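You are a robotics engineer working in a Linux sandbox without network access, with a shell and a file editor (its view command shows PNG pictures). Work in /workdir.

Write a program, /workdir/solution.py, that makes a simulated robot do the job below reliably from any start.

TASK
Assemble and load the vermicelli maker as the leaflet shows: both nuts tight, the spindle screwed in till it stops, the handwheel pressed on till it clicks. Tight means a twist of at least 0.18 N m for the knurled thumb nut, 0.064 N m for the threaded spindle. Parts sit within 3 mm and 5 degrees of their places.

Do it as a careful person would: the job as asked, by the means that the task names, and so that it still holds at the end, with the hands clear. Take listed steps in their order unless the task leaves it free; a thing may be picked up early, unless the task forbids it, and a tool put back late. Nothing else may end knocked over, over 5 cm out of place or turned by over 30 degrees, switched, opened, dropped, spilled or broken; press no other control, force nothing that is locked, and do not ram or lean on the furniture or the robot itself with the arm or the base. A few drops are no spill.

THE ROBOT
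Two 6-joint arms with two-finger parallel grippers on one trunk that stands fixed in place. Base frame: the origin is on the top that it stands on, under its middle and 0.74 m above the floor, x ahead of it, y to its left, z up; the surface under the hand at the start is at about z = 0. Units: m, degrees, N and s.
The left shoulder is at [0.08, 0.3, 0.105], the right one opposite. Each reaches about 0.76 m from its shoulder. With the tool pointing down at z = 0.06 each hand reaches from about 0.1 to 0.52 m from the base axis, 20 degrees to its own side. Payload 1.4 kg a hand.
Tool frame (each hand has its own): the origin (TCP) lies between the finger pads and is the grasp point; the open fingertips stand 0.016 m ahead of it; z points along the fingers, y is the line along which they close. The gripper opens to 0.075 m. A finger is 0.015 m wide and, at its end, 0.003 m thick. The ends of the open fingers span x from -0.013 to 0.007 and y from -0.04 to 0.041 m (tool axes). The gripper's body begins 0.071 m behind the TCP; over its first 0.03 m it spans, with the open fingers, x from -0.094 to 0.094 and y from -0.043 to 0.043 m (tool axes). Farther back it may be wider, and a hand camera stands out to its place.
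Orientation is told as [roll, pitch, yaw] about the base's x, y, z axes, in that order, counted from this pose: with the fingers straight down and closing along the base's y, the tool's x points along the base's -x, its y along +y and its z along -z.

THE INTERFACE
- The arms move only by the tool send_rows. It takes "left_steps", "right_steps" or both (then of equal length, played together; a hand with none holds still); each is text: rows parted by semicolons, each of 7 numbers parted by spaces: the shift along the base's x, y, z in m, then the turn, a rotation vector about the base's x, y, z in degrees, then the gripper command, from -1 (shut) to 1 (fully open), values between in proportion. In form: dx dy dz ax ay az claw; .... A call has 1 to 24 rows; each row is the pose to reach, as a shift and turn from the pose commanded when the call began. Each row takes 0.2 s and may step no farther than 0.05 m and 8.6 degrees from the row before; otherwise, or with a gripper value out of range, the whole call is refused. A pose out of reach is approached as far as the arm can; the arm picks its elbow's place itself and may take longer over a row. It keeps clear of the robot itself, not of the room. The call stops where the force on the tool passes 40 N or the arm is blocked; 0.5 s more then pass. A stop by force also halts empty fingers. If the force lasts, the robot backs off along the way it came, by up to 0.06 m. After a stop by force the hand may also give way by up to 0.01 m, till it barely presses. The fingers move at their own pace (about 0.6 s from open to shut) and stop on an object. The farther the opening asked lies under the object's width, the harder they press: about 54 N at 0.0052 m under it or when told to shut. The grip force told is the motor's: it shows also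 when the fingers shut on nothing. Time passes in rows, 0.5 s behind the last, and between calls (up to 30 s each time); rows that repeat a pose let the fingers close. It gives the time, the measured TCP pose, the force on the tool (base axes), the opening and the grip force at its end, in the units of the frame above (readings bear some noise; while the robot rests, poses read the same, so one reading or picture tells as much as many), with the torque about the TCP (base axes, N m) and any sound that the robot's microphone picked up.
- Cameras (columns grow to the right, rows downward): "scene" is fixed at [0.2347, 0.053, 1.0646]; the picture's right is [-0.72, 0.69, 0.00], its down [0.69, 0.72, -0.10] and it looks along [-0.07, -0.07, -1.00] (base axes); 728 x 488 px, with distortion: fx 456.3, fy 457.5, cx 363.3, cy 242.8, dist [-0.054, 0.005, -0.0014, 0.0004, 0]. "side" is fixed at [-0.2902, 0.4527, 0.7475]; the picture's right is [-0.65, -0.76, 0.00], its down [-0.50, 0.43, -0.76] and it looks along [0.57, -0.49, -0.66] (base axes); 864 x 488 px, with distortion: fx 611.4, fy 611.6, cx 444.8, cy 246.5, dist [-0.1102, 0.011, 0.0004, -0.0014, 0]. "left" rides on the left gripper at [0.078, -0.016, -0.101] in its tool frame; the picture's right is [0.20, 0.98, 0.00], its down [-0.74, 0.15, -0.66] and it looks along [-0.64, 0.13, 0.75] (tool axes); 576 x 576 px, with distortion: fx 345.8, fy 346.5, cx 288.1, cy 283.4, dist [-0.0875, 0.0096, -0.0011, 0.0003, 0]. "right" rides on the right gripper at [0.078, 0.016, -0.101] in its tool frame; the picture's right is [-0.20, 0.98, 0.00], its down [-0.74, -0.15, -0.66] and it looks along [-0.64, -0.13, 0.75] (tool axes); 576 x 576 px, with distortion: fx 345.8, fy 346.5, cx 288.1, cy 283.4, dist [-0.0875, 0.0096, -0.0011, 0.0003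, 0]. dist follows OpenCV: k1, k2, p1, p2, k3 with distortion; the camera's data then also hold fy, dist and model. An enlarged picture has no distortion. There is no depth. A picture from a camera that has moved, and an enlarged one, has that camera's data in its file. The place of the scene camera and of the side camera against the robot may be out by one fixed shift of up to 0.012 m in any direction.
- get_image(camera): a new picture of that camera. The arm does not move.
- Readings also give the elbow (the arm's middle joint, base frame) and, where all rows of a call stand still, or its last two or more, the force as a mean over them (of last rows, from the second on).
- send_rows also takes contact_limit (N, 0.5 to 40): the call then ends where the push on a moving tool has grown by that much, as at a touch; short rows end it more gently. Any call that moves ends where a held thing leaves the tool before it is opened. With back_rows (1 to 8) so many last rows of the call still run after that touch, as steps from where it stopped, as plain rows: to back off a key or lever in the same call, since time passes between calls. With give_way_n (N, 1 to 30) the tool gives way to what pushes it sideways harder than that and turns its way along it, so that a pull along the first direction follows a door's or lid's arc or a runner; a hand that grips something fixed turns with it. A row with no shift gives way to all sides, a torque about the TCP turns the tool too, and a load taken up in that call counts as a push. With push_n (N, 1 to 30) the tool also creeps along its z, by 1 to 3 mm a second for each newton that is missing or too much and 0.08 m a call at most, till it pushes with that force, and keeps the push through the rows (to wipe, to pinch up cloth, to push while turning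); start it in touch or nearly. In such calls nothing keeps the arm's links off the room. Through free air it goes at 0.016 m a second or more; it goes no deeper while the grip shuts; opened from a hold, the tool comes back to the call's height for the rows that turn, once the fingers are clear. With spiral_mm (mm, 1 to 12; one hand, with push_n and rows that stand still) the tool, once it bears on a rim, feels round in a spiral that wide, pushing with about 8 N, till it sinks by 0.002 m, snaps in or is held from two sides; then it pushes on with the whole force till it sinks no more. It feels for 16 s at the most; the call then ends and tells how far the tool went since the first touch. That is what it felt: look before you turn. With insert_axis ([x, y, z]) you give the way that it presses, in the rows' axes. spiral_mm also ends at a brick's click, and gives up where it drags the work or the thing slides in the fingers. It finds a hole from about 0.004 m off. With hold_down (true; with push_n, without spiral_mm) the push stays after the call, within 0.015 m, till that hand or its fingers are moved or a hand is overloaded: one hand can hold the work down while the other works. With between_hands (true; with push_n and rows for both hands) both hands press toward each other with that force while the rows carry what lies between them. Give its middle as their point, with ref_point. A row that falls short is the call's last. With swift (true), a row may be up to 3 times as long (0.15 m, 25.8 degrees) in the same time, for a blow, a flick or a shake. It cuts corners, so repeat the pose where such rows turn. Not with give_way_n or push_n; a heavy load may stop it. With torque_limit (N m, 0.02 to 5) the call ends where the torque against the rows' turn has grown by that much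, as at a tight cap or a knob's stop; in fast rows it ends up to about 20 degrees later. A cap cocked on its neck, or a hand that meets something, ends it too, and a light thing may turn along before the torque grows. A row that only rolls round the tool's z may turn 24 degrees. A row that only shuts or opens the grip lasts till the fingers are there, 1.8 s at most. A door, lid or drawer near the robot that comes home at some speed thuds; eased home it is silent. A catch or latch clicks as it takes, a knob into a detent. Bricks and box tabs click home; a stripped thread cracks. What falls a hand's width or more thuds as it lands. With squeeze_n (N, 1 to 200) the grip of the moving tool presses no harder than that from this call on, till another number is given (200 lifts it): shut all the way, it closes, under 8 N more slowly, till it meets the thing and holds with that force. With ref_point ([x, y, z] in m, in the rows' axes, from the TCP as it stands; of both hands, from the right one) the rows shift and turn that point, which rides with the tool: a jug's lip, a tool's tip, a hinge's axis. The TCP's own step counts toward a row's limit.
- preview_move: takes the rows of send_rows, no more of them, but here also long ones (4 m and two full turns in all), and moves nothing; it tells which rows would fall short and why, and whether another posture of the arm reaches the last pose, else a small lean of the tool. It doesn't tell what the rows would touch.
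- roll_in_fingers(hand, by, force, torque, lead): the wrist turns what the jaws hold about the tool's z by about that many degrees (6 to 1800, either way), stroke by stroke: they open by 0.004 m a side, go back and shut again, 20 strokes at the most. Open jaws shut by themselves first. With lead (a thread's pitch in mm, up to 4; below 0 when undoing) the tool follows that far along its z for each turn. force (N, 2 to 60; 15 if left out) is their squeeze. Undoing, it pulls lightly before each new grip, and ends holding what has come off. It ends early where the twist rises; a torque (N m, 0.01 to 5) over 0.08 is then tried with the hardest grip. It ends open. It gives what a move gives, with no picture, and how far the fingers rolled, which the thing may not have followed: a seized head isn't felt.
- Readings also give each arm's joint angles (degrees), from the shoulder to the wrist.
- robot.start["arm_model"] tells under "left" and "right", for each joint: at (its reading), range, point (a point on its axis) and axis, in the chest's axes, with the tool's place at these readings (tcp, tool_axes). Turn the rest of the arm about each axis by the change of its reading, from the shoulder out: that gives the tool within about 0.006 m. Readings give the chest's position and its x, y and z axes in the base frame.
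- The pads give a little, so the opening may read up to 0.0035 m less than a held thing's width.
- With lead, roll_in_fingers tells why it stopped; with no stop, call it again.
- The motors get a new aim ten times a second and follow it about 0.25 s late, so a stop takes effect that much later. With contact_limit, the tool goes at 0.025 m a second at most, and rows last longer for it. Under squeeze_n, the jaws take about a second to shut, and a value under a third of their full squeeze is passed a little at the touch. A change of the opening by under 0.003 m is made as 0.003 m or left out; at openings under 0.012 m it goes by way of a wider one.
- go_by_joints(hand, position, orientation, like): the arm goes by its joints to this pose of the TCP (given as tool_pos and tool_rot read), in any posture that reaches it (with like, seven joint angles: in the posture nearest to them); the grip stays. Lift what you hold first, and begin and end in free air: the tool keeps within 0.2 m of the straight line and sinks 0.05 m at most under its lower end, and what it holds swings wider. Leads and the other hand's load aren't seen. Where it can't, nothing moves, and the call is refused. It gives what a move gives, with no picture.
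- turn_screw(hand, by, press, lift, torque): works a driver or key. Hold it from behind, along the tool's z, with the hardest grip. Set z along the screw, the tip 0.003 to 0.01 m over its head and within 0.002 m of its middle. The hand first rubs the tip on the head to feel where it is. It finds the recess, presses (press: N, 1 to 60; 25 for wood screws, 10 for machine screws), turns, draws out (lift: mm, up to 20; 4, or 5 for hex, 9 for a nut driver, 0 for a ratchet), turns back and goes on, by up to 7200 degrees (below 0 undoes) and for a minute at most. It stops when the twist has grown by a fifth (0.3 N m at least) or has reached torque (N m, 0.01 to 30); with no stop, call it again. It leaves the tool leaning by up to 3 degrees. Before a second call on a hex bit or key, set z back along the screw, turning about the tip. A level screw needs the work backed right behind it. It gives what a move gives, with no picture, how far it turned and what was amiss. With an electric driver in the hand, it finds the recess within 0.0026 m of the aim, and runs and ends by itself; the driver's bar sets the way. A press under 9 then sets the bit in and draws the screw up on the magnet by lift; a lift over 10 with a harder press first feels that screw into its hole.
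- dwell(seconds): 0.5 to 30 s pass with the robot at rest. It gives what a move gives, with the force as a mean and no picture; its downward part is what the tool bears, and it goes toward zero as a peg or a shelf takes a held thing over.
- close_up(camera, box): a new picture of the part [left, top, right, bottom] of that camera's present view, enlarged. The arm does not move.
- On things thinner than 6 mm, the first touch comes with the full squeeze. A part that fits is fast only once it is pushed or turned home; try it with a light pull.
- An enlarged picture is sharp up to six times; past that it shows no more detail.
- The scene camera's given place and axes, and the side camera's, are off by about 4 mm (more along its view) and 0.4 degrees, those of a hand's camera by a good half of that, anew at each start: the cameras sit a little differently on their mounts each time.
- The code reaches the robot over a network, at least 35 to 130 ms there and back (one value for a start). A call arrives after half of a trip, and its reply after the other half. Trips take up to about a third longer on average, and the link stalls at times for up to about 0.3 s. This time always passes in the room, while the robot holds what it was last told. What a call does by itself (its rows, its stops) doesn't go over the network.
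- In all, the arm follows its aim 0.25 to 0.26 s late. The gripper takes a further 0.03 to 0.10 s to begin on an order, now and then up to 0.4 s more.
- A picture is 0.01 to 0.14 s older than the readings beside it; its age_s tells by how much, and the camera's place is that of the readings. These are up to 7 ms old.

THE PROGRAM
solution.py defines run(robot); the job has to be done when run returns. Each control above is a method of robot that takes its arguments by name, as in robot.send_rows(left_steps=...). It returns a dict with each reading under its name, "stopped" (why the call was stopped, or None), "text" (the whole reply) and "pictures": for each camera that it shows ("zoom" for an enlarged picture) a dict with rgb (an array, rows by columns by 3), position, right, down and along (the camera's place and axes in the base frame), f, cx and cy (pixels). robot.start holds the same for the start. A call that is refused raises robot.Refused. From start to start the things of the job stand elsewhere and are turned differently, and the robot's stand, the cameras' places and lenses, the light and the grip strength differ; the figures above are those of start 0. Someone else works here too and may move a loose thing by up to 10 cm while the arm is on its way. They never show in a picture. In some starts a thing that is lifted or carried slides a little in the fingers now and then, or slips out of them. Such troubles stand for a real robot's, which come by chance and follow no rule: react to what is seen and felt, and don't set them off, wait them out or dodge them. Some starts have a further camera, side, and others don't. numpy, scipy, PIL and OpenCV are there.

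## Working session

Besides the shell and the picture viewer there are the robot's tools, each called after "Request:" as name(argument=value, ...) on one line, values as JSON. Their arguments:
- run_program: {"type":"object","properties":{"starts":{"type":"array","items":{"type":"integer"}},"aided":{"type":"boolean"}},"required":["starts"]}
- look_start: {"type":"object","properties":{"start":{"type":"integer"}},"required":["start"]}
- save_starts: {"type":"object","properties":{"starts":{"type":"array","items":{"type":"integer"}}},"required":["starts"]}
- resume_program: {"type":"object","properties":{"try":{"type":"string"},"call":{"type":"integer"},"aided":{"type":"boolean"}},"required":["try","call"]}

Start 0 reads:
clock: 0.0
left_tool_pos: [0.3978, 0.2946, 0.114]
left_tool_rot: [-0.6, 0.8, -0.1]
left_ft_force: [-0.8, -0.1, 0.5]
left_moment: [-0.01, 0.01, -0.03]
left_finger_gap: 0.075
left_grasp_force: 0.0
left_joint angles: [0.6, 25.4, 0.0, 76.1, 79.3, 89.4, 0.5]
left_elbow: [0.193, 0.2989, 0.343]
right_tool_pos: [0.3978, -0.2952, 0.1193]
right_tool_rot: [0.4, 1.6, 0.0]
right_ft_force: [-0.3, -0.3, 0.1]
right_moment: [-0.01, -0.03, -0.03]
right_finger_gap: 0.075
right_grasp_force: 0.0
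right_joint angles: [0.6, 26.3, 0.0, 73.7, 81.6, 89.6, 0.6]
right_elbow: [0.1969, -0.299, 0.342]
chest position: [-0.0001, 0.0002, 0.105]
chest axes: [[1.0, 0.0, 0.0], [0.0, 1.0, 0.0], [0.0, 0.0, 1.0]]
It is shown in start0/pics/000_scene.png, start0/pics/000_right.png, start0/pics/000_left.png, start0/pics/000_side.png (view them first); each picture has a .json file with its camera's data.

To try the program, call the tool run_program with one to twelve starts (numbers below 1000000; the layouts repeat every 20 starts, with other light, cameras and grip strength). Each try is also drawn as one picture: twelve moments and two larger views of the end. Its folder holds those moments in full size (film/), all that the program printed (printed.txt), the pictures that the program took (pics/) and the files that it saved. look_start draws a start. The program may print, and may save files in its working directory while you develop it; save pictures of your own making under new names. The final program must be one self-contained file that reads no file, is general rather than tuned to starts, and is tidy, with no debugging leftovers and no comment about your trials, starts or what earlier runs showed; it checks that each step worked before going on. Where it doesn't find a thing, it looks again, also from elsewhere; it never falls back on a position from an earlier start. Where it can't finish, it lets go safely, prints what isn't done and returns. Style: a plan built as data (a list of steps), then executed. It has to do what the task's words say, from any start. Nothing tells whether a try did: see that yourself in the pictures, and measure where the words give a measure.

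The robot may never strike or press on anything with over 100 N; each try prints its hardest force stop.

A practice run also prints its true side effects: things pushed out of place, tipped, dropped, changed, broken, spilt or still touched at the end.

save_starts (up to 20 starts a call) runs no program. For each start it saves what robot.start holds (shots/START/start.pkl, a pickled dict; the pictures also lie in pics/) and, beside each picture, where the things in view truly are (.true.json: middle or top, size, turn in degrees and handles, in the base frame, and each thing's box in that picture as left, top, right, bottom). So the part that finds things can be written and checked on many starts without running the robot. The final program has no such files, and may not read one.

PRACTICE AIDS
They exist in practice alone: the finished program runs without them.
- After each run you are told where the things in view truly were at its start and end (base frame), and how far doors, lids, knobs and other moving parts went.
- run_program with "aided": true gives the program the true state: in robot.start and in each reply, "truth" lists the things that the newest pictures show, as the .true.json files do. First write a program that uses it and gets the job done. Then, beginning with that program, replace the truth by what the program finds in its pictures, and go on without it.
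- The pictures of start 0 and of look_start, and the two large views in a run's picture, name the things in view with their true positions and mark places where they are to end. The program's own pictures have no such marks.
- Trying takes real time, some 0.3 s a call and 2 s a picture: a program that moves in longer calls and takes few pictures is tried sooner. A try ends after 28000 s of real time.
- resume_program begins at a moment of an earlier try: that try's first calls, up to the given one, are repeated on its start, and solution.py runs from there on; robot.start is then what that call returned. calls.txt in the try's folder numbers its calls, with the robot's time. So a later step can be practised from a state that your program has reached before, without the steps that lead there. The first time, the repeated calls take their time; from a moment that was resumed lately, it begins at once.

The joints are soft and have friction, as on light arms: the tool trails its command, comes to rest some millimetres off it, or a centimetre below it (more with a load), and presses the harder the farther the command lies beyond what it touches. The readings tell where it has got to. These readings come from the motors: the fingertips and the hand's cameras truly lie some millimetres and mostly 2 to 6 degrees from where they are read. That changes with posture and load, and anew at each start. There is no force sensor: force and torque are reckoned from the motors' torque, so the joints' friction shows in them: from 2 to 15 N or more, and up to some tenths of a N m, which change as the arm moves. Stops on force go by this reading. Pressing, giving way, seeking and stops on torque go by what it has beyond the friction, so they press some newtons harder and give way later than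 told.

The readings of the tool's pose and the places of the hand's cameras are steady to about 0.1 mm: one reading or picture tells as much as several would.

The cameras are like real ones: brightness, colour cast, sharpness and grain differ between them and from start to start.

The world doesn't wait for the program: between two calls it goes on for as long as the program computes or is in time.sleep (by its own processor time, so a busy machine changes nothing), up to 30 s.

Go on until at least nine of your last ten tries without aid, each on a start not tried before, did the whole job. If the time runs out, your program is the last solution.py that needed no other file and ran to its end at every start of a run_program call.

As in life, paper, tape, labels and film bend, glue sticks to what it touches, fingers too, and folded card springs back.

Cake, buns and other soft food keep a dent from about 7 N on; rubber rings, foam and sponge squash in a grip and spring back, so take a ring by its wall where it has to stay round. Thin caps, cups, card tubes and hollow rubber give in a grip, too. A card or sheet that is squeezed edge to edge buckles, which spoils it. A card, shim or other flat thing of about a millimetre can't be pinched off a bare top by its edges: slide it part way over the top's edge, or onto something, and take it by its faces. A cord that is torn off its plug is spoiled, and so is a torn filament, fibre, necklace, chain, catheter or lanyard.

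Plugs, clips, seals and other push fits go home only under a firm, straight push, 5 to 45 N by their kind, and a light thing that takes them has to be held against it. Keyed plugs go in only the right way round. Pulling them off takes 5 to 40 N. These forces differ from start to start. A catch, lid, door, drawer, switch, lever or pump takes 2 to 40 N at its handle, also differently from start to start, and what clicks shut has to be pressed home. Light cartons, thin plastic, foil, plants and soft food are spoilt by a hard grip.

```bash
cd /workdir; ls -laR . | head -50; nproc; free -g; python3 -c "import cv2, scipy, numpy; print(cv2.__version__, scipy.__version__, numpy.__version__)"; python3 --version; pip list 2>/dev/null
```

```text
.:
total 16
drwxr-xr-x  4 agent agent 4096 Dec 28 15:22 .
drwxr-xr-x 22 root  root  4096 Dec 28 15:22 ..
drwxr-xr-x  2 agent agent 4096 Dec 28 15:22 pics
drwxr-xr-x  3 agent agent 4096 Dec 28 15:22 start0

./pics:
total 8
drwxr-xr-x 2 agent agent 4096 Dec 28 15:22 .
drwxr-xr-x 4 agent agent 4096 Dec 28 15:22 ..

./start0:
total 12
drwxr-xr-x 3 agent agent 4096 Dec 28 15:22 .
drwxr-xr-x 4 agent agent 4096 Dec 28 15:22 ..
drwxr-xr-x 2 agent agent 4096 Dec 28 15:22 pics

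./start0/pics:
total 2224
drwxr-xr-x 2 agent agent   4096 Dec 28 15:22 .
drwxr-xr-x 3 agent agent   4096 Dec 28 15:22 ..
-rw-r--r-- 1 agent agent    278 Jan  1  1970 000_left.json
-rw-r--r-- 1 agent agent 525902 Jan  1  1970 000_left.png
-rw-r--r-- 1 agent agent    273 Jan  1  1970 000_right.json
-rw-r--r-- 1 agent agent 387234 Jan  1  1970 000_right.png
-rw-r--r-- 1 agent agent    274 Jan  1  1970 000_scene.json
-rw-r--r-- 1 agent agent 561368 Jan  1  1970 000_scene.png
-rw-r--r-- 1 agent agent    275 Jan  1  1970 000_side.json
-rw-r--r-- 1 agent agent 767252 Jan  1  1970 000_side.png
2
               total        used        free      shared  buff/cache   available
Mem:               3           0           3           0           0           3
Swap:              0           0           0
4.12.0 1.16.1 2.3.5
Python 3.13.15
```

View /workdir/start0/pics/000_scene.png

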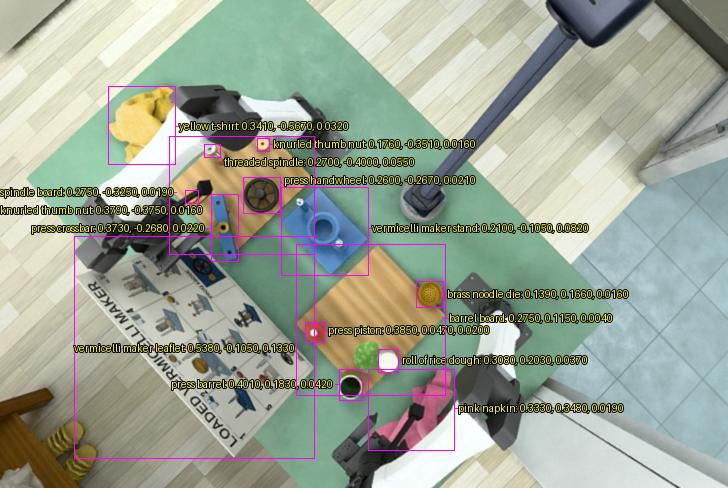

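View /workdir/start0/pics/000_side.png

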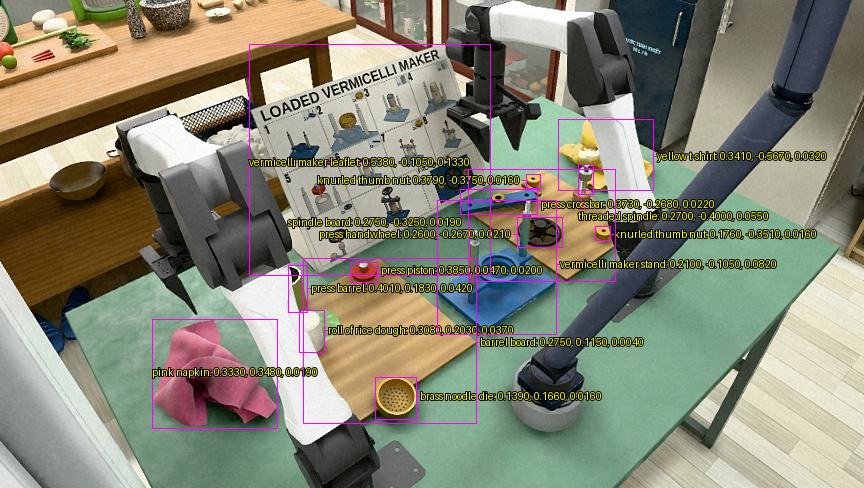

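View /workdir/start0/pics/000_left.png

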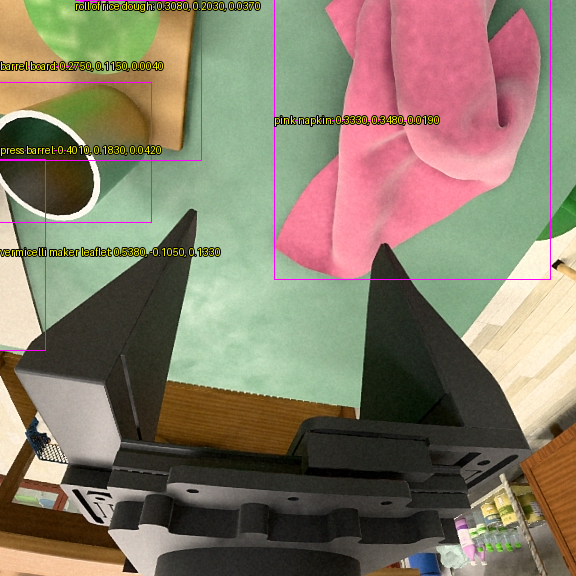

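View /workdir/start0/pics/000_right.png

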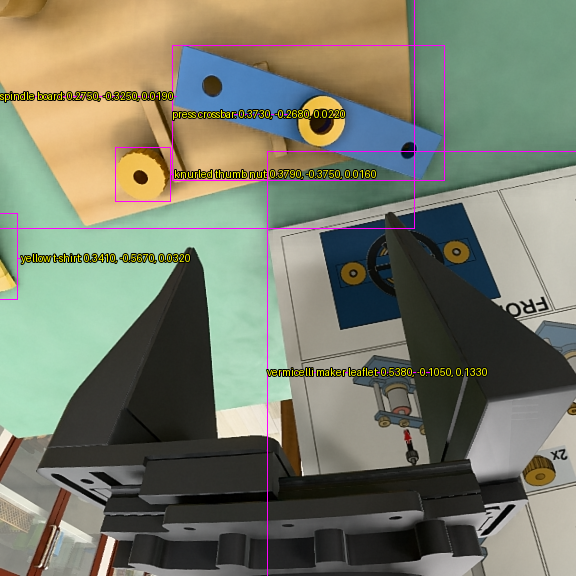

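Request:
save_starts(starts=[0,1,2,3,4,5,6,7,8,9,10,11,12,13,14,15,16,17,18,19])

```text
shots/0: start.pkl, pics/000_scene.true.json, pics/000_right.true.json, pics/000_left.true.json, pics/000_side.true.json
shots/1: start.pkl, pics/000_scene.true.json, pics/000_right.true.json, pics/000_left.true.json, pics/000_side.true.json
shots/2: start.pkl, pics/000_scene.true.json, pics/000_right.true.json, pics/000_left.true.json, pics/000_side.true.json
shots/3: start.pkl, pics/000_scene.true.json, pics/000_right.true.json, pics/000_left.true.json, pics/000_side.true.json
shots/4: start.pkl, pics/000_scene.true.json, pics/000_right.true.json, pics/000_left.true.json, pics/000_side.true.json
shots/5: start.pkl, pics/000_scene.true.json, pics/000_right.true.json, pics/000_left.true.json, pics/000_side.true.json
shots/6: start.pkl, pics/000_scene.true.json, pics/000_right.true.json, pics/000_left.true.json, pics/000_side.true.json
shots/7: start.pkl, pics/000_scene.true.json, pics/000_right.true.json, pics/000_left.true.json, pics/000_side.true.json
shots/8: start.pkl, pics/000_scene.true.json, pics/000_right.true.json, pics/000_left.true.json, pics/000_side.true.json
shots/9: start.pkl, pics/000_scene.true.json, pics/000_right.true.json, pics/000_left.true.json, pics/000_side.true.json
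shots/10: start.pkl, pics/000_scene.true.json, pics/000_right.true.json, pics/000_left.true.json, pics/000_side.true.json
shots/11: start.pkl, pics/000_scene.true.json, pics/000_right.true.json, pics/000_left.true.json, pics/000_side.true.json
shots/12: start.pkl, pics/000_scene.true.json, pics/000_right.true.json, pics/000_left.true.json, pics/000_side.true.json
shots/13: start.pkl, pics/000_scene.true.json, pics/000_right.true.json, pics/000_left.true.json, pics/000_side.true.json
shots/14: start.pkl, pics/000_scene.true.json, pics/000_right.true.json, pics/000_left.true.json, pics/000_side.true.json
shots/15: start.pkl, pics/000_scene.true.json, pics/000_right.true.json, pics/000_left.true.json, pics/000_side.true.json
shots/16: start.pkl, pics/000_scene.true.json, pics/000_right.true.json, pics/000_left.true.json, pics/000_side.true.json
shots/17: start.pkl, pics/000_scene.true.json, pics/000_right.true.json, pics/000_left.true.json, pics/000_side.true.json
shots/18: start.pkl, pics/000_scene.true.json, pics/000_right.true.json, pics/000_left.true.json, pics/000_side.true.json
shots/19: start.pkl, pics/000_scene.true.json, pics/000_right.true.json, pics/000_left.true.json, pics/000_side.true.json
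```

```bash
cd /workdir; cat start0/pics/*.json; ls -R shots | head -40
```

```text
{"position": [0.3209, 0.2795, 0.2158], "right": [-0.2011, 0.9795, -0.0074], "down": [0.7495, 0.1588, 0.6426], "along": [0.6307, 0.1238, -0.7661], "f": 345.8, "cx": 288.1, "cy": 283.4, "fy": 346.5, "dist": [-0.0875, 0.0096, -0.0011, 0.0003, 0], "model": "radial", "age_s": 0.039}{"position": [0.3222, -0.2797, 0.2223], "right": [0.2035, 0.9791, -0.0], "down": [0.7578, -0.1575, 0.6332], "along": [0.62, -0.1289, -0.774], "f": 345.8, "cx": 288.1, "cy": 283.4, "fy": 346.5, "dist": [-0.0875, 0.0096, -0.0011, 0.0003, 0], "model": "radial", "age_s": 0.04}{"position": [0.2347, 0.053, 1.0646], "right": [-0.7238, 0.6901, 0.0], "down": [0.6869, 0.7204, -0.0959], "along": [-0.0662, -0.0694, -0.9954], "f": 456.3, "cx": 363.3, "cy": 242.8, "fy": 457.5, "dist": [-0.054, 0.005, -0.0014, 0.0004, 0], "model": "radial", "age_s": 0.071}{"position": [-0.2902, 0.4527, 0.7475], "right": [-0.6527, -0.7576, 0.0], "down": [-0.4967, 0.428, -0.755], "along": [0.572, -0.4928, -0.6557], "f": 611.4, "cx": 444.8, "cy": 246.5, "fy": 611.6, "dist": [-0.1102, 0.011, 0.0004, -0.0014, 0], "model": "radial", "age_s": 0.067}shots:
0
1
10
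11
12
13
14
15
16
17
18
19
2
3
4
5
6
7
8
9

shots/0:
pics
start.pkl

shots/0/pics:
000_left.json
000_left.png
000_left.true.json
000_right.json
000_right.png
000_right.true.json
000_scene.json
000_scene.png
000_scene.true.json
000_side.json
000_side.png
000_side.true.json
```

```bash
cd /workdir; cat shots/0/pics/000_scene.true.json; echo; python3 -c "
import pickle, pprint
d=pickle.load(open('shots/0/start.pkl','rb'))
for k,v in d.items():
    if k=='pictures':
        for c,p in v.items(): print(c,{kk:(vv if kk!='rgb' else vv.shape) for kk,vv in p.items()})
    else: print(k,repr(v))
"
```

```text
{"time_s": 0.0, "things": [{"name": "brass noodle die", "centre": [0.139, 0.166, 0.016], "size": [0.057, 0.057, 0.018], "yaw": 49.0, "tilt": 15, "foot_top_z": [-0.003, 0.035], "box": [416, 281, 443, 307]}, {"name": "press barrel", "centre": [0.401, 0.183, 0.042], "size": [0.05, 0.05, 0.068], "yaw": 113.0, "tilt": 0, "foot_top_z": [0.008, 0.076], "box": [339, 369, 362, 400]}, {"name": "roll of rice dough", "centre": [0.308, 0.203, 0.037], "size": [0.042, 0.042, 0.058], "yaw": 88.0, "tilt": 0, "foot_top_z": [0.008, 0.066], "box": [378, 349, 398, 372]}, {"name": "press piston", "centre": [0.385, 0.047, 0.02], "size": [0.043, 0.043, 0.023], "yaw": 135.0, "tilt": 0, "foot_top_z": [0.008, 0.031], "box": [305, 322, 324, 342]}, {"name": "press crossbar", "centre": [0.373, -0.268, 0.022], "size": [0.15, 0.028, 0.016], "yaw": 59.0, "tilt": 6, "foot_top_z": [0.007, 0.037], "box": [211, 194, 238, 261]}, {"name": "knurled thumb nut", "centre": [0.176, -0.351, 0.016], "size": [0.028, 0.028, 0.016], "yaw": -153.0, "tilt": 0, "foot_top_z": [0.008, 0.024], "box": [257, 138, 269, 151]}, {"name": "knurled thumb nut", "centre": [0.379, -0.375, 0.016], "size": [0.028, 0.028, 0.016], "yaw": 40.0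, "tilt": 0, "foot_top_z": [0.008, 0.024], "box": [185, 190, 198, 203]}, {"name": "threaded spindle", "centre": [0.27, -0.4, 0.055], "size": [0.026, 0.026, 0.094], "yaw": -90.0, "tilt": 0, "foot_top_z": [0.008, 0.102], "box": [204, 144, 220, 157]}, {"name": "press handwheel", "centre": [0.26, -0.267, 0.021], "size": [0.084, 0.084, 0.026], "yaw": -90.0, "tilt": 0, "foot_top_z": [0.008, 0.034], "box": [243, 177, 280, 213]}, {"name": "pink napkin", "centre": [0.333, 0.348, 0.019], "corners": [[0.291, 0.406, 0.001], [0.24, 0.302, 0.01], [0.459, 0.298, 0.006], [0.452, 0.376, 0.009]], "top_z": 0.062, "own_corners": [[0.314, 0.292, 0.001], [0.227, 0.324, 0.017], [0.283, 0.393, 0.001], [0.459, 0.298, 0.006]], "lies_open": 0.26, "box": [368, 369, 454, 450]}, {"name": "spindle board", "centre": [0.275, -0.325, 0.019], "size": [0.225, 0.26, 0.038], "yaw": -90.0, "tilt": 0, "foot_top_z": [0.0, 0.038], "box": [169, 136, 314, 254]}, {"name": "vermicelli maker leaflet", "centre": [0.538, -0.105, 0.133], "size": [0.42, 0.193, 0.265], "yaw": -90.0, "tilt": 0, "foot_top_z": [0.0, 0.265], "box": [74, 236, 314, 458]}, {"name": "barrel board", "centre": [0.275, 0.115, 0.004], "size": [0.225, 0.26, 0.008], "yaw": -90.0, "tilt": 0, "foot_top_z": [0.0, 0.008], "box": [296, 244, 445, 395]}, {"name": "vermicelli maker stand", "centre": [0.21, -0.105, 0.082], "size": [0.17, 0.12, 0.163], "yaw": -90.0, "tilt": 0, "foot_top_z": [0.0, 0.163], "box": [281, 187, 368, 275]}, {"name": "yellow t-shirt", "centre": [0.341, -0.567, 0.032], "corners": [[0.247, -0.625, 0.008], [0.412, -0.651, 0.012], [0.438, -0.526, 0.003], [0.3, -0.457, 0.012]], "top_z": 0.112, "own_corners": [[0.239, -0.594, 0.002], [0.328, -0.609, 0.001], [0.414, -0.639, 0.003], [0.303, -0.474, 0.001]], "lies_open": 0.23, "neck": [0.437, -0.533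, 0.009], "box": [108, 86, 175, 164]}]}
stopped None
text 'clock: 0.0\nleft_tool_pos: [0.3978, 0.2946, 0.114]\nleft_tool_rot: [-0.6, 0.8, -0.1]\nleft_ft_force: [-0.8, -0.1, 0.5]\nleft_moment: [-0.01, 0.01, -0.03]\nleft_finger_gap: 0.075\nleft_grasp_force: 0.0\nleft_joint angles: [0.6, 25.4, 0.0, 76.1, 79.3, 89.4, 0.5]\nleft_elbow: [0.193, 0.2989, 0.343]\nright_tool_pos: [0.3978, -0.2952, 0.1193]\nright_tool_rot: [0.4, 1.6, 0.0]\nright_ft_force: [-0.3, -0.3, 0.1]\nright_moment: [-0.01, -0.03, -0.03]\nright_finger_gap: 0.075\nright_grasp_force: 0.0\nright_joint angles: [0.6, 26.3, 0.0, 73.7, 81.6, 89.6, 0.6]\nright_elbow: [0.1969, -0.299, 0.342]\nchest position: [-0.0001, 0.0002, 0.105]\nchest axes: [[1.0, 0.0, 0.0], [0.0, 1.0, 0.0], [0.0, 0.0, 1.0]]'
clock 0.0
left_tool_pos [0.3978, 0.2946, 0.114]
left_tool_rot [-0.6, 0.8, -0.1]
left_ft_force [-0.8, -0.1, 0.5]
left_moment [-0.01, 0.01, -0.03]
left_finger_gap 0.075
left_grasp_force 0.0
left_joint angles [0.6, 25.4, 0.0, 76.1, 79.3, 89.4, 0.5]
left_elbow [0.193, 0.2989, 0.343]
right_tool_pos [0.3978, -0.2952, 0.1193]
right_tool_rot [0.4, 1.6, 0.0]
right_ft_force [-0.3, -0.3, 0.1]
right_moment [-0.01, -0.03, -0.03]
right_finger_gap 0.075
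right_grasp_force 0.0
right_joint angles [0.6, 26.3, 0.0, 73.7, 81.6, 89.6, 0.6]
right_elbow [0.1969, -0.299, 0.342]
chest position [-0.0001, 0.0002, 0.105]
chest axes [[1.0, 0.0, 0.0], [0.0, 1.0, 0.0], [0.0, 0.0, 1.0]]
scene {'position': array([0.2347, 0.053 , 1.0646]), 'right': array([-0.7238,  0.6901,  0.    ]), 'down': array([ 0.6869,  0.7204, -0.0959]), 'along': array([-0.0662, -0.0694, -0.9954]), 'f': 456.3, 'cx': 363.3, 'cy': 242.8, 'fy': 457.5, 'dist': array([-0.054 ,  0.005 , -0.0014,  0.0004,  0.    ]), 'model': 'radial', 'age_s': 0.071, 'rgb': (488, 728, 3)}
right {'position': array([ 0.3222, -0.2797,  0.2223]), 'right': array([ 0.2035,  0.9791, -0.    ]), 'down': array([ 0.7578, -0.1575,  0.6332]), 'along': array([ 0.62  , -0.1289, -0.774 ]), 'f': 345.8, 'cx': 288.1, 'cy': 283.4, 'fy': 346.5, 'dist': array([-0.0875,  0.0096, -0.0011,  0.0003,  0.    ]), 'model': 'radial', 'age_s': 0.04, 'rgb': (576, 576, 3)}
left {'position': array([0.3209, 0.2795, 0.2158]), 'right': array([-0.2011,  0.9795, -0.0074]), 'down': array([0.7495, 0.1588, 0.6426]), 'along': array([ 0.6307,  0.1238, -0.7661]), 'f': 345.8, 'cx': 288.1, 'cy': 283.4, 'fy': 346.5, 'dist': array([-0.0875,  0.0096, -0.0011,  0.0003,  0.    ]), 'model': 'radial', 'age_s': 0.039, 'rgb': (576, 576, 3)}
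side {'position': array([-0.2902,  0.4527,  0.7475]), 'right': array([-0.6527, -0.7576,  0.    ]), 'down': array([-0.4967,  0.428 , -0.755 ]), 'along': array([ 0.572 , -0.4928, -0.6557]), 'f': 611.4, 'cx': 444.8, 'cy': 246.5, 'fy': 611.6, 'dist': array([-0.1102,  0.011 ,  0.0004, -0.0014,  0.    ]), 'model': 'radial', 'age_s': 0.067, 'rgb': (488, 864, 3)}
arm_model {'left': {'at': [0.56, 25.43, 0.0, 76.09, 79.32, 89.4, 0.49], 'range': [[-148.0, 173.0], [-88.0, 118.0], [0.0, 0.0], [2.0, 175.0], [-88.0, 88.0], [2.0, 178.0], [-118.0, 118.0]], 'point': [[0.06, 0.3, -0.0409], [0.08, 0.2998, 0.0], [0.08, 0.2998, 0.0], [0.1934, 0.2987, 0.2385], [0.4454, 0.2962, 0.2483], [0.4838, 0.2958, 0.1737], [0.4438, 0.2959, 0.139]], 'axis': [[0.0, 0.0, -1.0], [0.0098, 1.0, 0.0], [0.0, 0.0, 0.0], [0.0098, 1.0, 0.0], [0.0098, 1.0, 0.0], [0.9998, -0.0098, -0.0147], [0.0148, 0.0104, 0.9998]], 'slides': [False, False, False, False, False, False, False], 'tcp': [0.3979, 0.2946, 0.0087], 'tool_axes': [[-0.9999, 0.0013, 0.0148], [0.0012, 0.9999, -0.0104], [-0.0148, -0.0104, -0.9998]]}, 'right': {'at': [0.57, 26.3, 0.0, 73.68, 81.62, 89.58, 0.57], 'range': [[-148.0, 173.0], [-88.0, 118.0], [0.0, 0.0], [2.0, 175.0], [-88.0, 88.0], [2.0, 178.0], [-118.0, 118.0]], 'point': [[0.06, -0.3, -0.0409], [0.08, -0.2998, 0.0], [0.08, -0.2998, 0.0], [0.197, -0.2986, 0.2367], [0.4487, -0.2961, 0.2533], [0.4861, -0.2958, 0.1783], [0.4456, -0.2959, 0.1441]], 'axis': [[0.0, 0.0, 1.0], [-0.0099, 1.0, 0.0], [0.0, 0.0, 0.0], [-0.0099, 1.0, 0.0], [-0.0099, 1.0, 0.0], [-0.9996, -0.0099, 0.0279], [-0.028, 0.007, -0.9996]], 'slides': [False, False, False, False, False, False, False], 'tcp': [0.3979, -0.295, 0.0144], 'tool_axes': [[-0.9996, 0.0, 0.028], [0.0002, 1.0, 0.007], [-0.028, 0.007, -0.9996]]}}
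```

View /workdir/shots/0/pics/000_side.png

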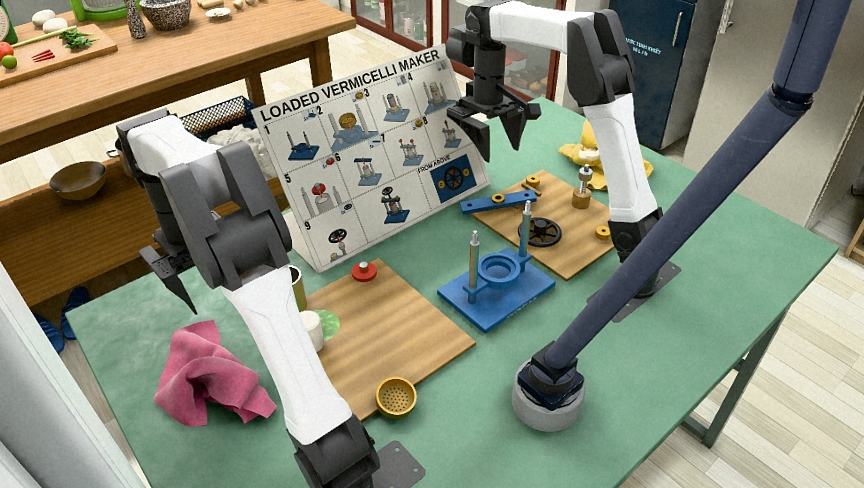

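```bash
cd /workdir; mkdir -p work; cat > work/mont.py <<'EOF'
import cv2, numpy as np, json, glob
for k in range(0,20,4):
    ims=[cv2.imread(f'shots/{s}/pics/000_scene.png') for s in range(k,k+4)]
    ims=[cv2.resize(i,(728,488)) for i in ims]
    for i,s in zip(ims,range(k,k+4)): cv2.putText(i,str(s),(5,30),0,1,(0,0,255),2)
    cv2.imwrite(f'work/m{k}.png',np.vstack([np.hstack(ims[:2]),np.hstack(ims[2:])]))
for s in range(20):
    T={}
    for f in glob.glob(f'shots/{s}/pics/*.true.json'):
        for t in json.load(open(f))['things']:
            T[(t['name'],tuple(t['centre']))]=t
    print('== start',s, json.load(open(f'shots/{s}/pics/000_scene.json'))['position'], json.load(open(f'shots/{s}/pics/000_side.json'))['position'])
    for k,t in sorted(T.items()):
        print('  ',t['name'],t['centre'],t.get('size'),t.get('yaw'),t.get('tilt'))
EOF
python3 work/mont.py > work/all.txt; grep -E "==|stand|board|leaflet" work/all.txt
cat > solution.py <<'EOF'
import numpy as np
def run(robot):
    r=robot.close_up(camera='side', box=[245,40,495,280])
    r=robot.close_up(camera='side', box=[250,60,380,190])
    r=robot.close_up(camera='side', box=[350,50,480,180])
    r=robot.close_up(camera='side', box=[280,150,410,280])
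    r=robot.close_up(camera='side', box=[370,120,500,250])
    r=robot.close_up(camera='side', box=[430,190,570,335])
    r=robot.close_up(camera='side', box=[490,150,630,280])
    r=robot.close_up(camera='side', box=[280,240,430,430])
    print(r['text'])
    print({k:v for k,v in r['pictures']['zoom'].items() if k!='rgb'}, r['pictures']['zoom']['rgb'].shape)
EOF
```

```text
== start 0 [0.2347, 0.053, 1.0646] [-0.2902, 0.4527, 0.7475]
   barrel board [0.275, 0.115, 0.004] [0.225, 0.26, 0.008] -90.0 0
   spindle board [0.275, -0.325, 0.019] [0.225, 0.26, 0.038] -90.0 0
   vermicelli maker leaflet [0.538, -0.105, 0.133] [0.42, 0.193, 0.265] -90.0 0
   vermicelli maker stand [0.21, -0.105, 0.082] [0.17, 0.12, 0.163] -90.0 0
== start 1 [0.0345, -0.0215, 1.0471] [1.3842, -0.1999, 1.3936]
   barrel board [0.325, 0.165, 0.004] [0.225, 0.26, 0.008] -90.0 0
   lower tier board [0.525, 0.365, -0.191] [0.225, 0.26, 0.008] -90.0 0
   spindle board [0.325, -0.275, 0.019] [0.225, 0.26, 0.038] -90.0 0
   vermicelli maker leaflet [0.588, -0.055, 0.133] [0.42, 0.193, 0.265] -90.0 0
   vermicelli maker stand [0.26, -0.055, 0.082] [0.17, 0.12, 0.163] -90.0 0
== start 2 [0.074, 0.2055, 1.0308] [-0.2698, -0.7681, 1.0737]
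   barrel board [0.375, 0.115, 0.004] [0.225, 0.26, 0.008] -90.0 0
   spindle board [0.375, -0.325, 0.019] [0.225, 0.26, 0.038] -90.0 0
   vermicelli maker leaflet [0.628, -0.048, 0.133] [0.42, 0.193, 0.265] -88.0 0
   vermicelli maker stand [0.31, -0.105, 0.082] [0.17, 0.12, 0.163] -90.0 0
== start 3 [0.2606, 0.0986, 1.0215] [-0.0041, -0.4441, 0.8705]
   barrel board [0.375, 0.163, 0.004] [0.225, 0.26, 0.008] -91.0 0
   spindle board [0.375, -0.275, 0.019] [0.225, 0.26, 0.038] -90.0 0
   vermicelli maker leaflet [0.638, -0.055, 0.133] [0.42, 0.193, 0.265] -90.0 0
   vermicelli maker stand [0.31, -0.055, 0.082] [0.17, 0.12, 0.163] -90.0 0
== start 4 [0.2322, 0.1084, 1.0412] [-0.2248, 0.6249, 1.0836]
   barrel board [0.329, 0.165, 0.004] [0.225, 0.26, 0.008] -92.0 0
   spindle board [0.325, -0.275, 0.019] [0.225, 0.26, 0.038] -90.0 0
   vermicelli maker leaflet [0.579, -0.084, 0.133] [0.42, 0.193, 0.265] -91.0 0
   vermicelli maker stand [0.26, -0.055, 0.082] [0.17, 0.12, 0.163] -90.0 0
== start 5 [0.3103, 0.1143, 1.0458] [-0.5757, 0.946, 1.1172]
   barrel board [0.381, 0.115, 0.004] [0.225, 0.26, 0.008] -87.0 0
   spindle board [0.375, -0.325, 0.019] [0.225, 0.26, 0.038] -90.0 0
   vermicelli maker leaflet [0.638, -0.105, 0.133] [0.42, 0.193, 0.265] -90.0 0
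   vermicelli maker stand [0.31, -0.105, 0.082] [0.17, 0.12, 0.163] -90.0 0
== start 6 [0.425, 0.0876, 0.9985] [-0.3093, 0.4826, 0.629]
   barrel board [0.275, 0.165, 0.004] [0.225, 0.26, 0.008] -90.0 0
   spindle board [0.275, -0.275, 0.019] [0.225, 0.26, 0.038] -90.0 0
   vermicelli maker leaflet [0.521, -0.126, 0.133] [0.42, 0.193, 0.265] -89.0 0
   vermicelli maker stand [0.21, -0.055, 0.082] [0.17, 0.12, 0.163] -90.0 0
== start 7 [0.2111, -0.0073, 1.0986] [-0.3635, -0.8975, 1.4265]
   barrel board [0.375, 0.215, 0.004] [0.225, 0.26, 0.008] -90.0 0
   spindle board [0.375, -0.225, 0.019] [0.225, 0.26, 0.038] -90.0 0
   vermicelli maker leaflet [0.626, 0.021, 0.133] [0.42, 0.193, 0.265] -92.0 0
   vermicelli maker stand [0.31, -0.005, 0.082] [0.17, 0.12, 0.163] -90.0 0
== start 8 [0.1409, -0.1541, 0.9926] [0.6668, 0.5603, 0.7877]
   barrel board [0.37, 0.266, 0.004] [0.225, 0.26, 0.008] -90.0 0
   spindle board [0.374, -0.175, 0.019] [0.225, 0.26, 0.038] -90.0 0
   vermicelli maker leaflet [0.636, 0.079, 0.133] [0.42, 0.193, 0.265] -90.0 0
   vermicelli maker stand [0.31, 0.045, 0.082] [0.17, 0.12, 0.163] -90.0 0
== start 9 [0.6268, 0.2394, 1.3422] [-0.1815, -1.0046, 1.2794]
   barrel board [0.375, 0.265, 0.004] [0.225, 0.26, 0.008] -90.0 0
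   spindle board [0.375, -0.175, 0.019] [0.225, 0.26, 0.038] -90.0 0
   vermicelli maker leaflet [0.625, 0.058, 0.133] [0.42, 0.193, 0.265] -91.0 0
   vermicelli maker stand [0.31, 0.045, 0.082] [0.17, 0.12, 0.163] -90.0 0
== start 10 [0.3804, 0.0664, 1.0939] [-0.4896, 1.374, 0.4838]
   barrel board [0.375, 0.115, 0.004] [0.225, 0.26, 0.008] -90.0 0
   spindle board [0.371, -0.323, 0.019] [0.225, 0.26, 0.038] -89.0 0
   vermicelli maker leaflet [0.633, -0.124, 0.133] [0.42, 0.193, 0.265] -90.0 0
   vermicelli maker stand [0.31, -0.105, 0.082] [0.17, 0.12, 0.163] -90.0 0
== start 11 [0.1001, 0.1097, 1.0445] [-0.2699, -0.5783, 0.68]
   barrel board [0.376, 0.115, 0.004] [0.225, 0.26, 0.008] -90.0 0
   spindle board [0.366, -0.325, 0.019] [0.225, 0.26, 0.038] -91.0 0
   vermicelli maker leaflet [0.624, -0.133, 0.133] [0.42, 0.193, 0.265] -91.0 0
   vermicelli maker stand [0.31, -0.105, 0.082] [0.17, 0.12, 0.163] -90.0 0
== start 12 [0.0177, 0.2037, 0.9951] [0.7562, 0.7921, 0.8877]
   barrel board [0.275, 0.165, 0.004] [0.225, 0.26, 0.008] -90.0 0
   spindle board [0.275, -0.275, 0.019] [0.225, 0.26, 0.038] -90.0 0
   vermicelli maker leaflet [0.53, -0.076, 0.133] [0.42, 0.193, 0.265] -88.0 0
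   vermicelli maker stand [0.21, -0.055, 0.082] [0.17, 0.12, 0.163] -90.0 0
== start 13 [-0.1125, 0.0516, 1.327] [0.7878, -0.0073, 0.8647]
   barrel board [0.375, 0.215, 0.004] [0.225, 0.26, 0.008] -90.0 0
   spindle board [0.375, -0.225, 0.019] [0.225, 0.26, 0.038] -90.0 0
   vermicelli maker leaflet [0.638, -0.005, 0.133] [0.42, 0.193, 0.265] -90.0 0
   vermicelli maker stand [0.31, -0.005, 0.082] [0.17, 0.12, 0.163] -90.0 0
== start 14 [0.07, -0.0065, 1.0222] [0.6586, 0.248, 0.8568]
   barrel board [0.329, 0.11, 0.004] [0.225, 0.26, 0.008] -90.0 0
   spindle board [0.325, -0.325, 0.019] [0.225, 0.26, 0.038] -90.0 0
   vermicelli maker leaflet [0.588, -0.105, 0.133] [0.42, 0.193, 0.265] -90.0 0
   vermicelli maker stand [0.26, -0.105, 0.082] [0.17, 0.12, 0.163] -90.0 0
== start 15 [0.1306, 0.0281, 0.9969] [1.1649, 0.2995, 0.859]
   barrel board [0.375, 0.215, 0.004] [0.225, 0.26, 0.008] -90.0 0
   spindle board [0.377, -0.222, 0.019] [0.225, 0.26, 0.038] -89.0 0
   upper tier board [0.575, -0.425, -0.191] [0.225, 0.26, 0.008] -90.0 0
   vermicelli maker leaflet [0.625, 0.008, 0.133] [0.42, 0.193, 0.265] -91.0 0
   vermicelli maker stand [0.31, -0.005, 0.082] [0.17, 0.12, 0.163] -90.0 0
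== start 16 [0.1235, 0.0195, 1.0573] [-0.1038, 0.6693, 1.1579]
   barrel board [0.375, 0.215, 0.004] [0.225, 0.26, 0.008] -90.0 0
   spindle board [0.375, -0.225, 0.019] [0.225, 0.26, 0.038] -90.0 0
   vermicelli maker leaflet [0.638, -0.005, 0.133] [0.42, 0.193, 0.265] -90.0 0
   vermicelli maker stand [0.31, -0.005, 0.082] [0.17, 0.12, 0.163] -90.0 0
== start 17 [0.1053, 0.2173, 1.0019] [1.2217, -1.051, 1.0866]
   barrel board [0.375, 0.165, 0.004] [0.225, 0.26, 0.008] -90.0 0
   lower tier board [0.575, 0.365, -0.191] [0.225, 0.26, 0.008] -90.0 0
   spindle board [0.382, -0.276, 0.019] [0.225, 0.26, 0.038] -90.0 0
   vermicelli maker leaflet [0.638, -0.055, 0.133] [0.42, 0.193, 0.265] -90.0 0
   vermicelli maker stand [0.31, -0.055, 0.082] [0.17, 0.12, 0.163] -90.0 0
== start 18 [-0.0249, -0.0089, 1.0147] [-0.603, -0.7066, 1.3631]
   barrel board [0.325, 0.215, 0.004] [0.225, 0.26, 0.008] -90.0 0
   spindle board [0.325, -0.225, 0.019] [0.225, 0.26, 0.038] -90.0 0
   vermicelli maker leaflet [0.577, 0.013, 0.133] [0.42, 0.193, 0.265] -92.0 0
   vermicelli maker stand [0.26, -0.005, 0.082] [0.17, 0.12, 0.163] -90.0 0
== start 19 [-0.0313, -0.0867, 1.0334] [-0.2448, 0.5913, 0.6995]
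   barrel board [0.375, 0.265, 0.004] [0.225, 0.26, 0.008] -90.0 0
   spindle board [0.375, -0.175, 0.019] [0.225, 0.26, 0.038] -90.0 0
   vermicelli maker leaflet [0.626, 0.06, 0.133] [0.42, 0.193, 0.265] -91.0 0
   vermicelli maker stand [0.31, 0.045, 0.082] [0.17, 0.12, 0.163] -90.0 0
```

Request:
run_program(starts=[0])

```text
start 0: the program ran to its end; ended at 1 s after 8 calls; force stops 0; side effects: none; picture: runs/002_start0/film.png
truly, at the start (base frame, m): brass noodle die middle [0.139, 0.166, 0.016], turned 49.0 degrees; press barrel middle [0.401, 0.183, 0.042], turned 113.0 degrees; roll of rice dough middle [0.308, 0.203, 0.037], turned 88.0 degrees; press piston middle [0.385, 0.047, 0.02], turned 135.0 degrees; press crossbar middle [0.373, -0.268, 0.022], turned 59.0 degrees; knurled thumb nut middle [0.176, -0.351, 0.016], turned -153.0 degrees; knurled thumb nut middle [0.379, -0.375, 0.016], turned 40.0 degrees; threaded spindle middle [0.27, -0.4, 0.055], turned -90.0 degrees; press handwheel middle [0.26, -0.267, 0.021], turned -90.0 degrees; pink napkin middle [0.333, 0.348, 0.019], its own corners [[0.314, 0.292, 0.001], [0.227, 0.324, 0.017], [0.283, 0.393, 0.001], [0.459, 0.298, 0.006]], 26% lying open; spindle board middle [0.275, -0.325, 0.019], turned -90.0 degrees; vermicelli maker leaflet middle [0.538, -0.105, 0.133], turned -90.0 degrees; barrel board middle [0.275, 0.115, 0.004], turned -90.0 degrees; vermicelli maker stand middle [0.21, -0.105, 0.082], turned -90.0 degrees; yellow t-shirt middle [0.341, -0.567, 0.032], its own corners (two of the hem, then the upper outer ends) [[0.239, -0.594, 0.002], [0.328, -0.609, 0.001], [0.414, -0.639, 0.003], [0.303, -0.474, 0.001]], the middle of its top edge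 [0.437, -0.533, 0.009], 23% lying open
truly, at the end (base frame, m): brass noodle die middle [0.139, 0.166, 0.016], turned 49.0 degrees; press barrel middle [0.401, 0.183, 0.042], turned 113.0 degrees; roll of rice dough middle [0.308, 0.203, 0.037], turned 88.0 degrees; press piston middle [0.385, 0.047, 0.02], turned 135.0 degrees; press crossbar middle [0.373, -0.268, 0.022], turned 59.0 degrees; knurled thumb nut middle [0.176, -0.351, 0.016], turned -153.0 degrees; knurled thumb nut middle [0.379, -0.375, 0.016], turned 40.0 degrees; threaded spindle middle [0.27, -0.4, 0.055], turned -90.0 degrees; press handwheel middle [0.26, -0.267, 0.021], turned -90.0 degrees; pink napkin middle [0.333, 0.348, 0.019], its own corners [[0.314, 0.292, 0.001], [0.227, 0.324, 0.017], [0.283, 0.393, 0.001], [0.459, 0.298, 0.006]], 26% lying open; spindle board middle [0.275, -0.325, 0.019], turned -90.0 degrees; vermicelli maker leaflet middle [0.538, -0.105, 0.133], turned -90.0 degrees; barrel board middle [0.275, 0.115, 0.004], turned -90.0 degrees; vermicelli maker stand middle [0.21, -0.105, 0.082], turned -90.0 degrees; yellow t-shirt middle [0.341, -0.567, 0.032], its own corners (two of the hem, then the upper outer ends) [[0.239, -0.594, 0.002], [0.328, -0.609, 0.001], [0.414, -0.639, 0.003], [0.303, -0.474, 0.001]], the middle of its top edge [0.437, -0.533, 0.009], 23% lying open
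2.52 times; it has an f, cx and cy of its own
{'position': array([-0.2902,  0.4527,  0.7475]), 'right': array([-0.6527, -0.7576,  0.    ]), 'down': array([-0.4967,  0.428 , -0.755 ]), 'along': array([ 0.572 , -0.4928, -0.6557]), 'f': 1539.6, 'cx': 661.5, 'cy': 16.3, 'age_s': 0.103} (486, 864, 3)
```

```bash
cd /workdir; ls -R runs/002_start0; cat runs/002_start0/calls.txt; cd runs/002_start0/pics; python3 -c "
import cv2,glob,numpy as np
fs=sorted(glob.glob('*zoom*.png'))
print(fs)
ims=[cv2.imread(f) for f in fs]
print([i.shape for i in ims])
cv2.imwrite('/workdir/work/z1.png',np.vstack([np.hstack([cv2.resize(i,(864,486)) for i in ims[1:3]]),np.hstack([cv2.resize(i,(864,486)) for i in ims[3:5]])]))
cv2.imwrite('/workdir/work/z2.png',np.vstack([np.hstack([cv2.resize(i,(864,486)) for i in ims[5:7]]),np.hstack([cv2.resize(i,(864,486)) for i in [ims[7],ims[0]]])]))
"
```

```text
runs/002_start0:
calls.txt
film
film.png
pics
printed.txt
solution.py

runs/002_start0/film:
00_0s.png
01_0s.png
02_0s.png
03_0s.png
04_0s.png
05_0s.png
06_1s.png
07_1s.png
08_1s.png
09_1s.png
10_1s.png
11_1s.png

runs/002_start0/pics:
000_left.json
000_left.png
000_right.json
000_right.png
000_scene.json
000_scene.png
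000_side.json
000_side.png
001_zoom.json
001_zoom.png
002_zoom.json
002_zoom.png
003_zoom.json
003_zoom.png
004_zoom.json
004_zoom.png
005_zoom.json
005_zoom.png
006_zoom.json
006_zoom.png
007_zoom.json
007_zoom.png
008_zoom.json
008_zoom.png
1 0.1 s close_up
2 0.3 s close_up
3 0.4 s close_up
4 0.6 s close_up
5 0.7 s close_up
6 0.8 s close_up
7 1.0 s close_up
8 1.2 s close_up
['001_zoom.png', '002_zoom.png', '003_zoom.png', '004_zoom.png', '005_zoom.png', '006_zoom.png', '007_zoom.png', '008_zoom.png']
[(486, 864, 3), (486, 864, 3), (486, 864, 3), (486, 864, 3), (486, 864, 3), (486, 864, 3), (486, 864, 3), (486, 864, 3)]
```

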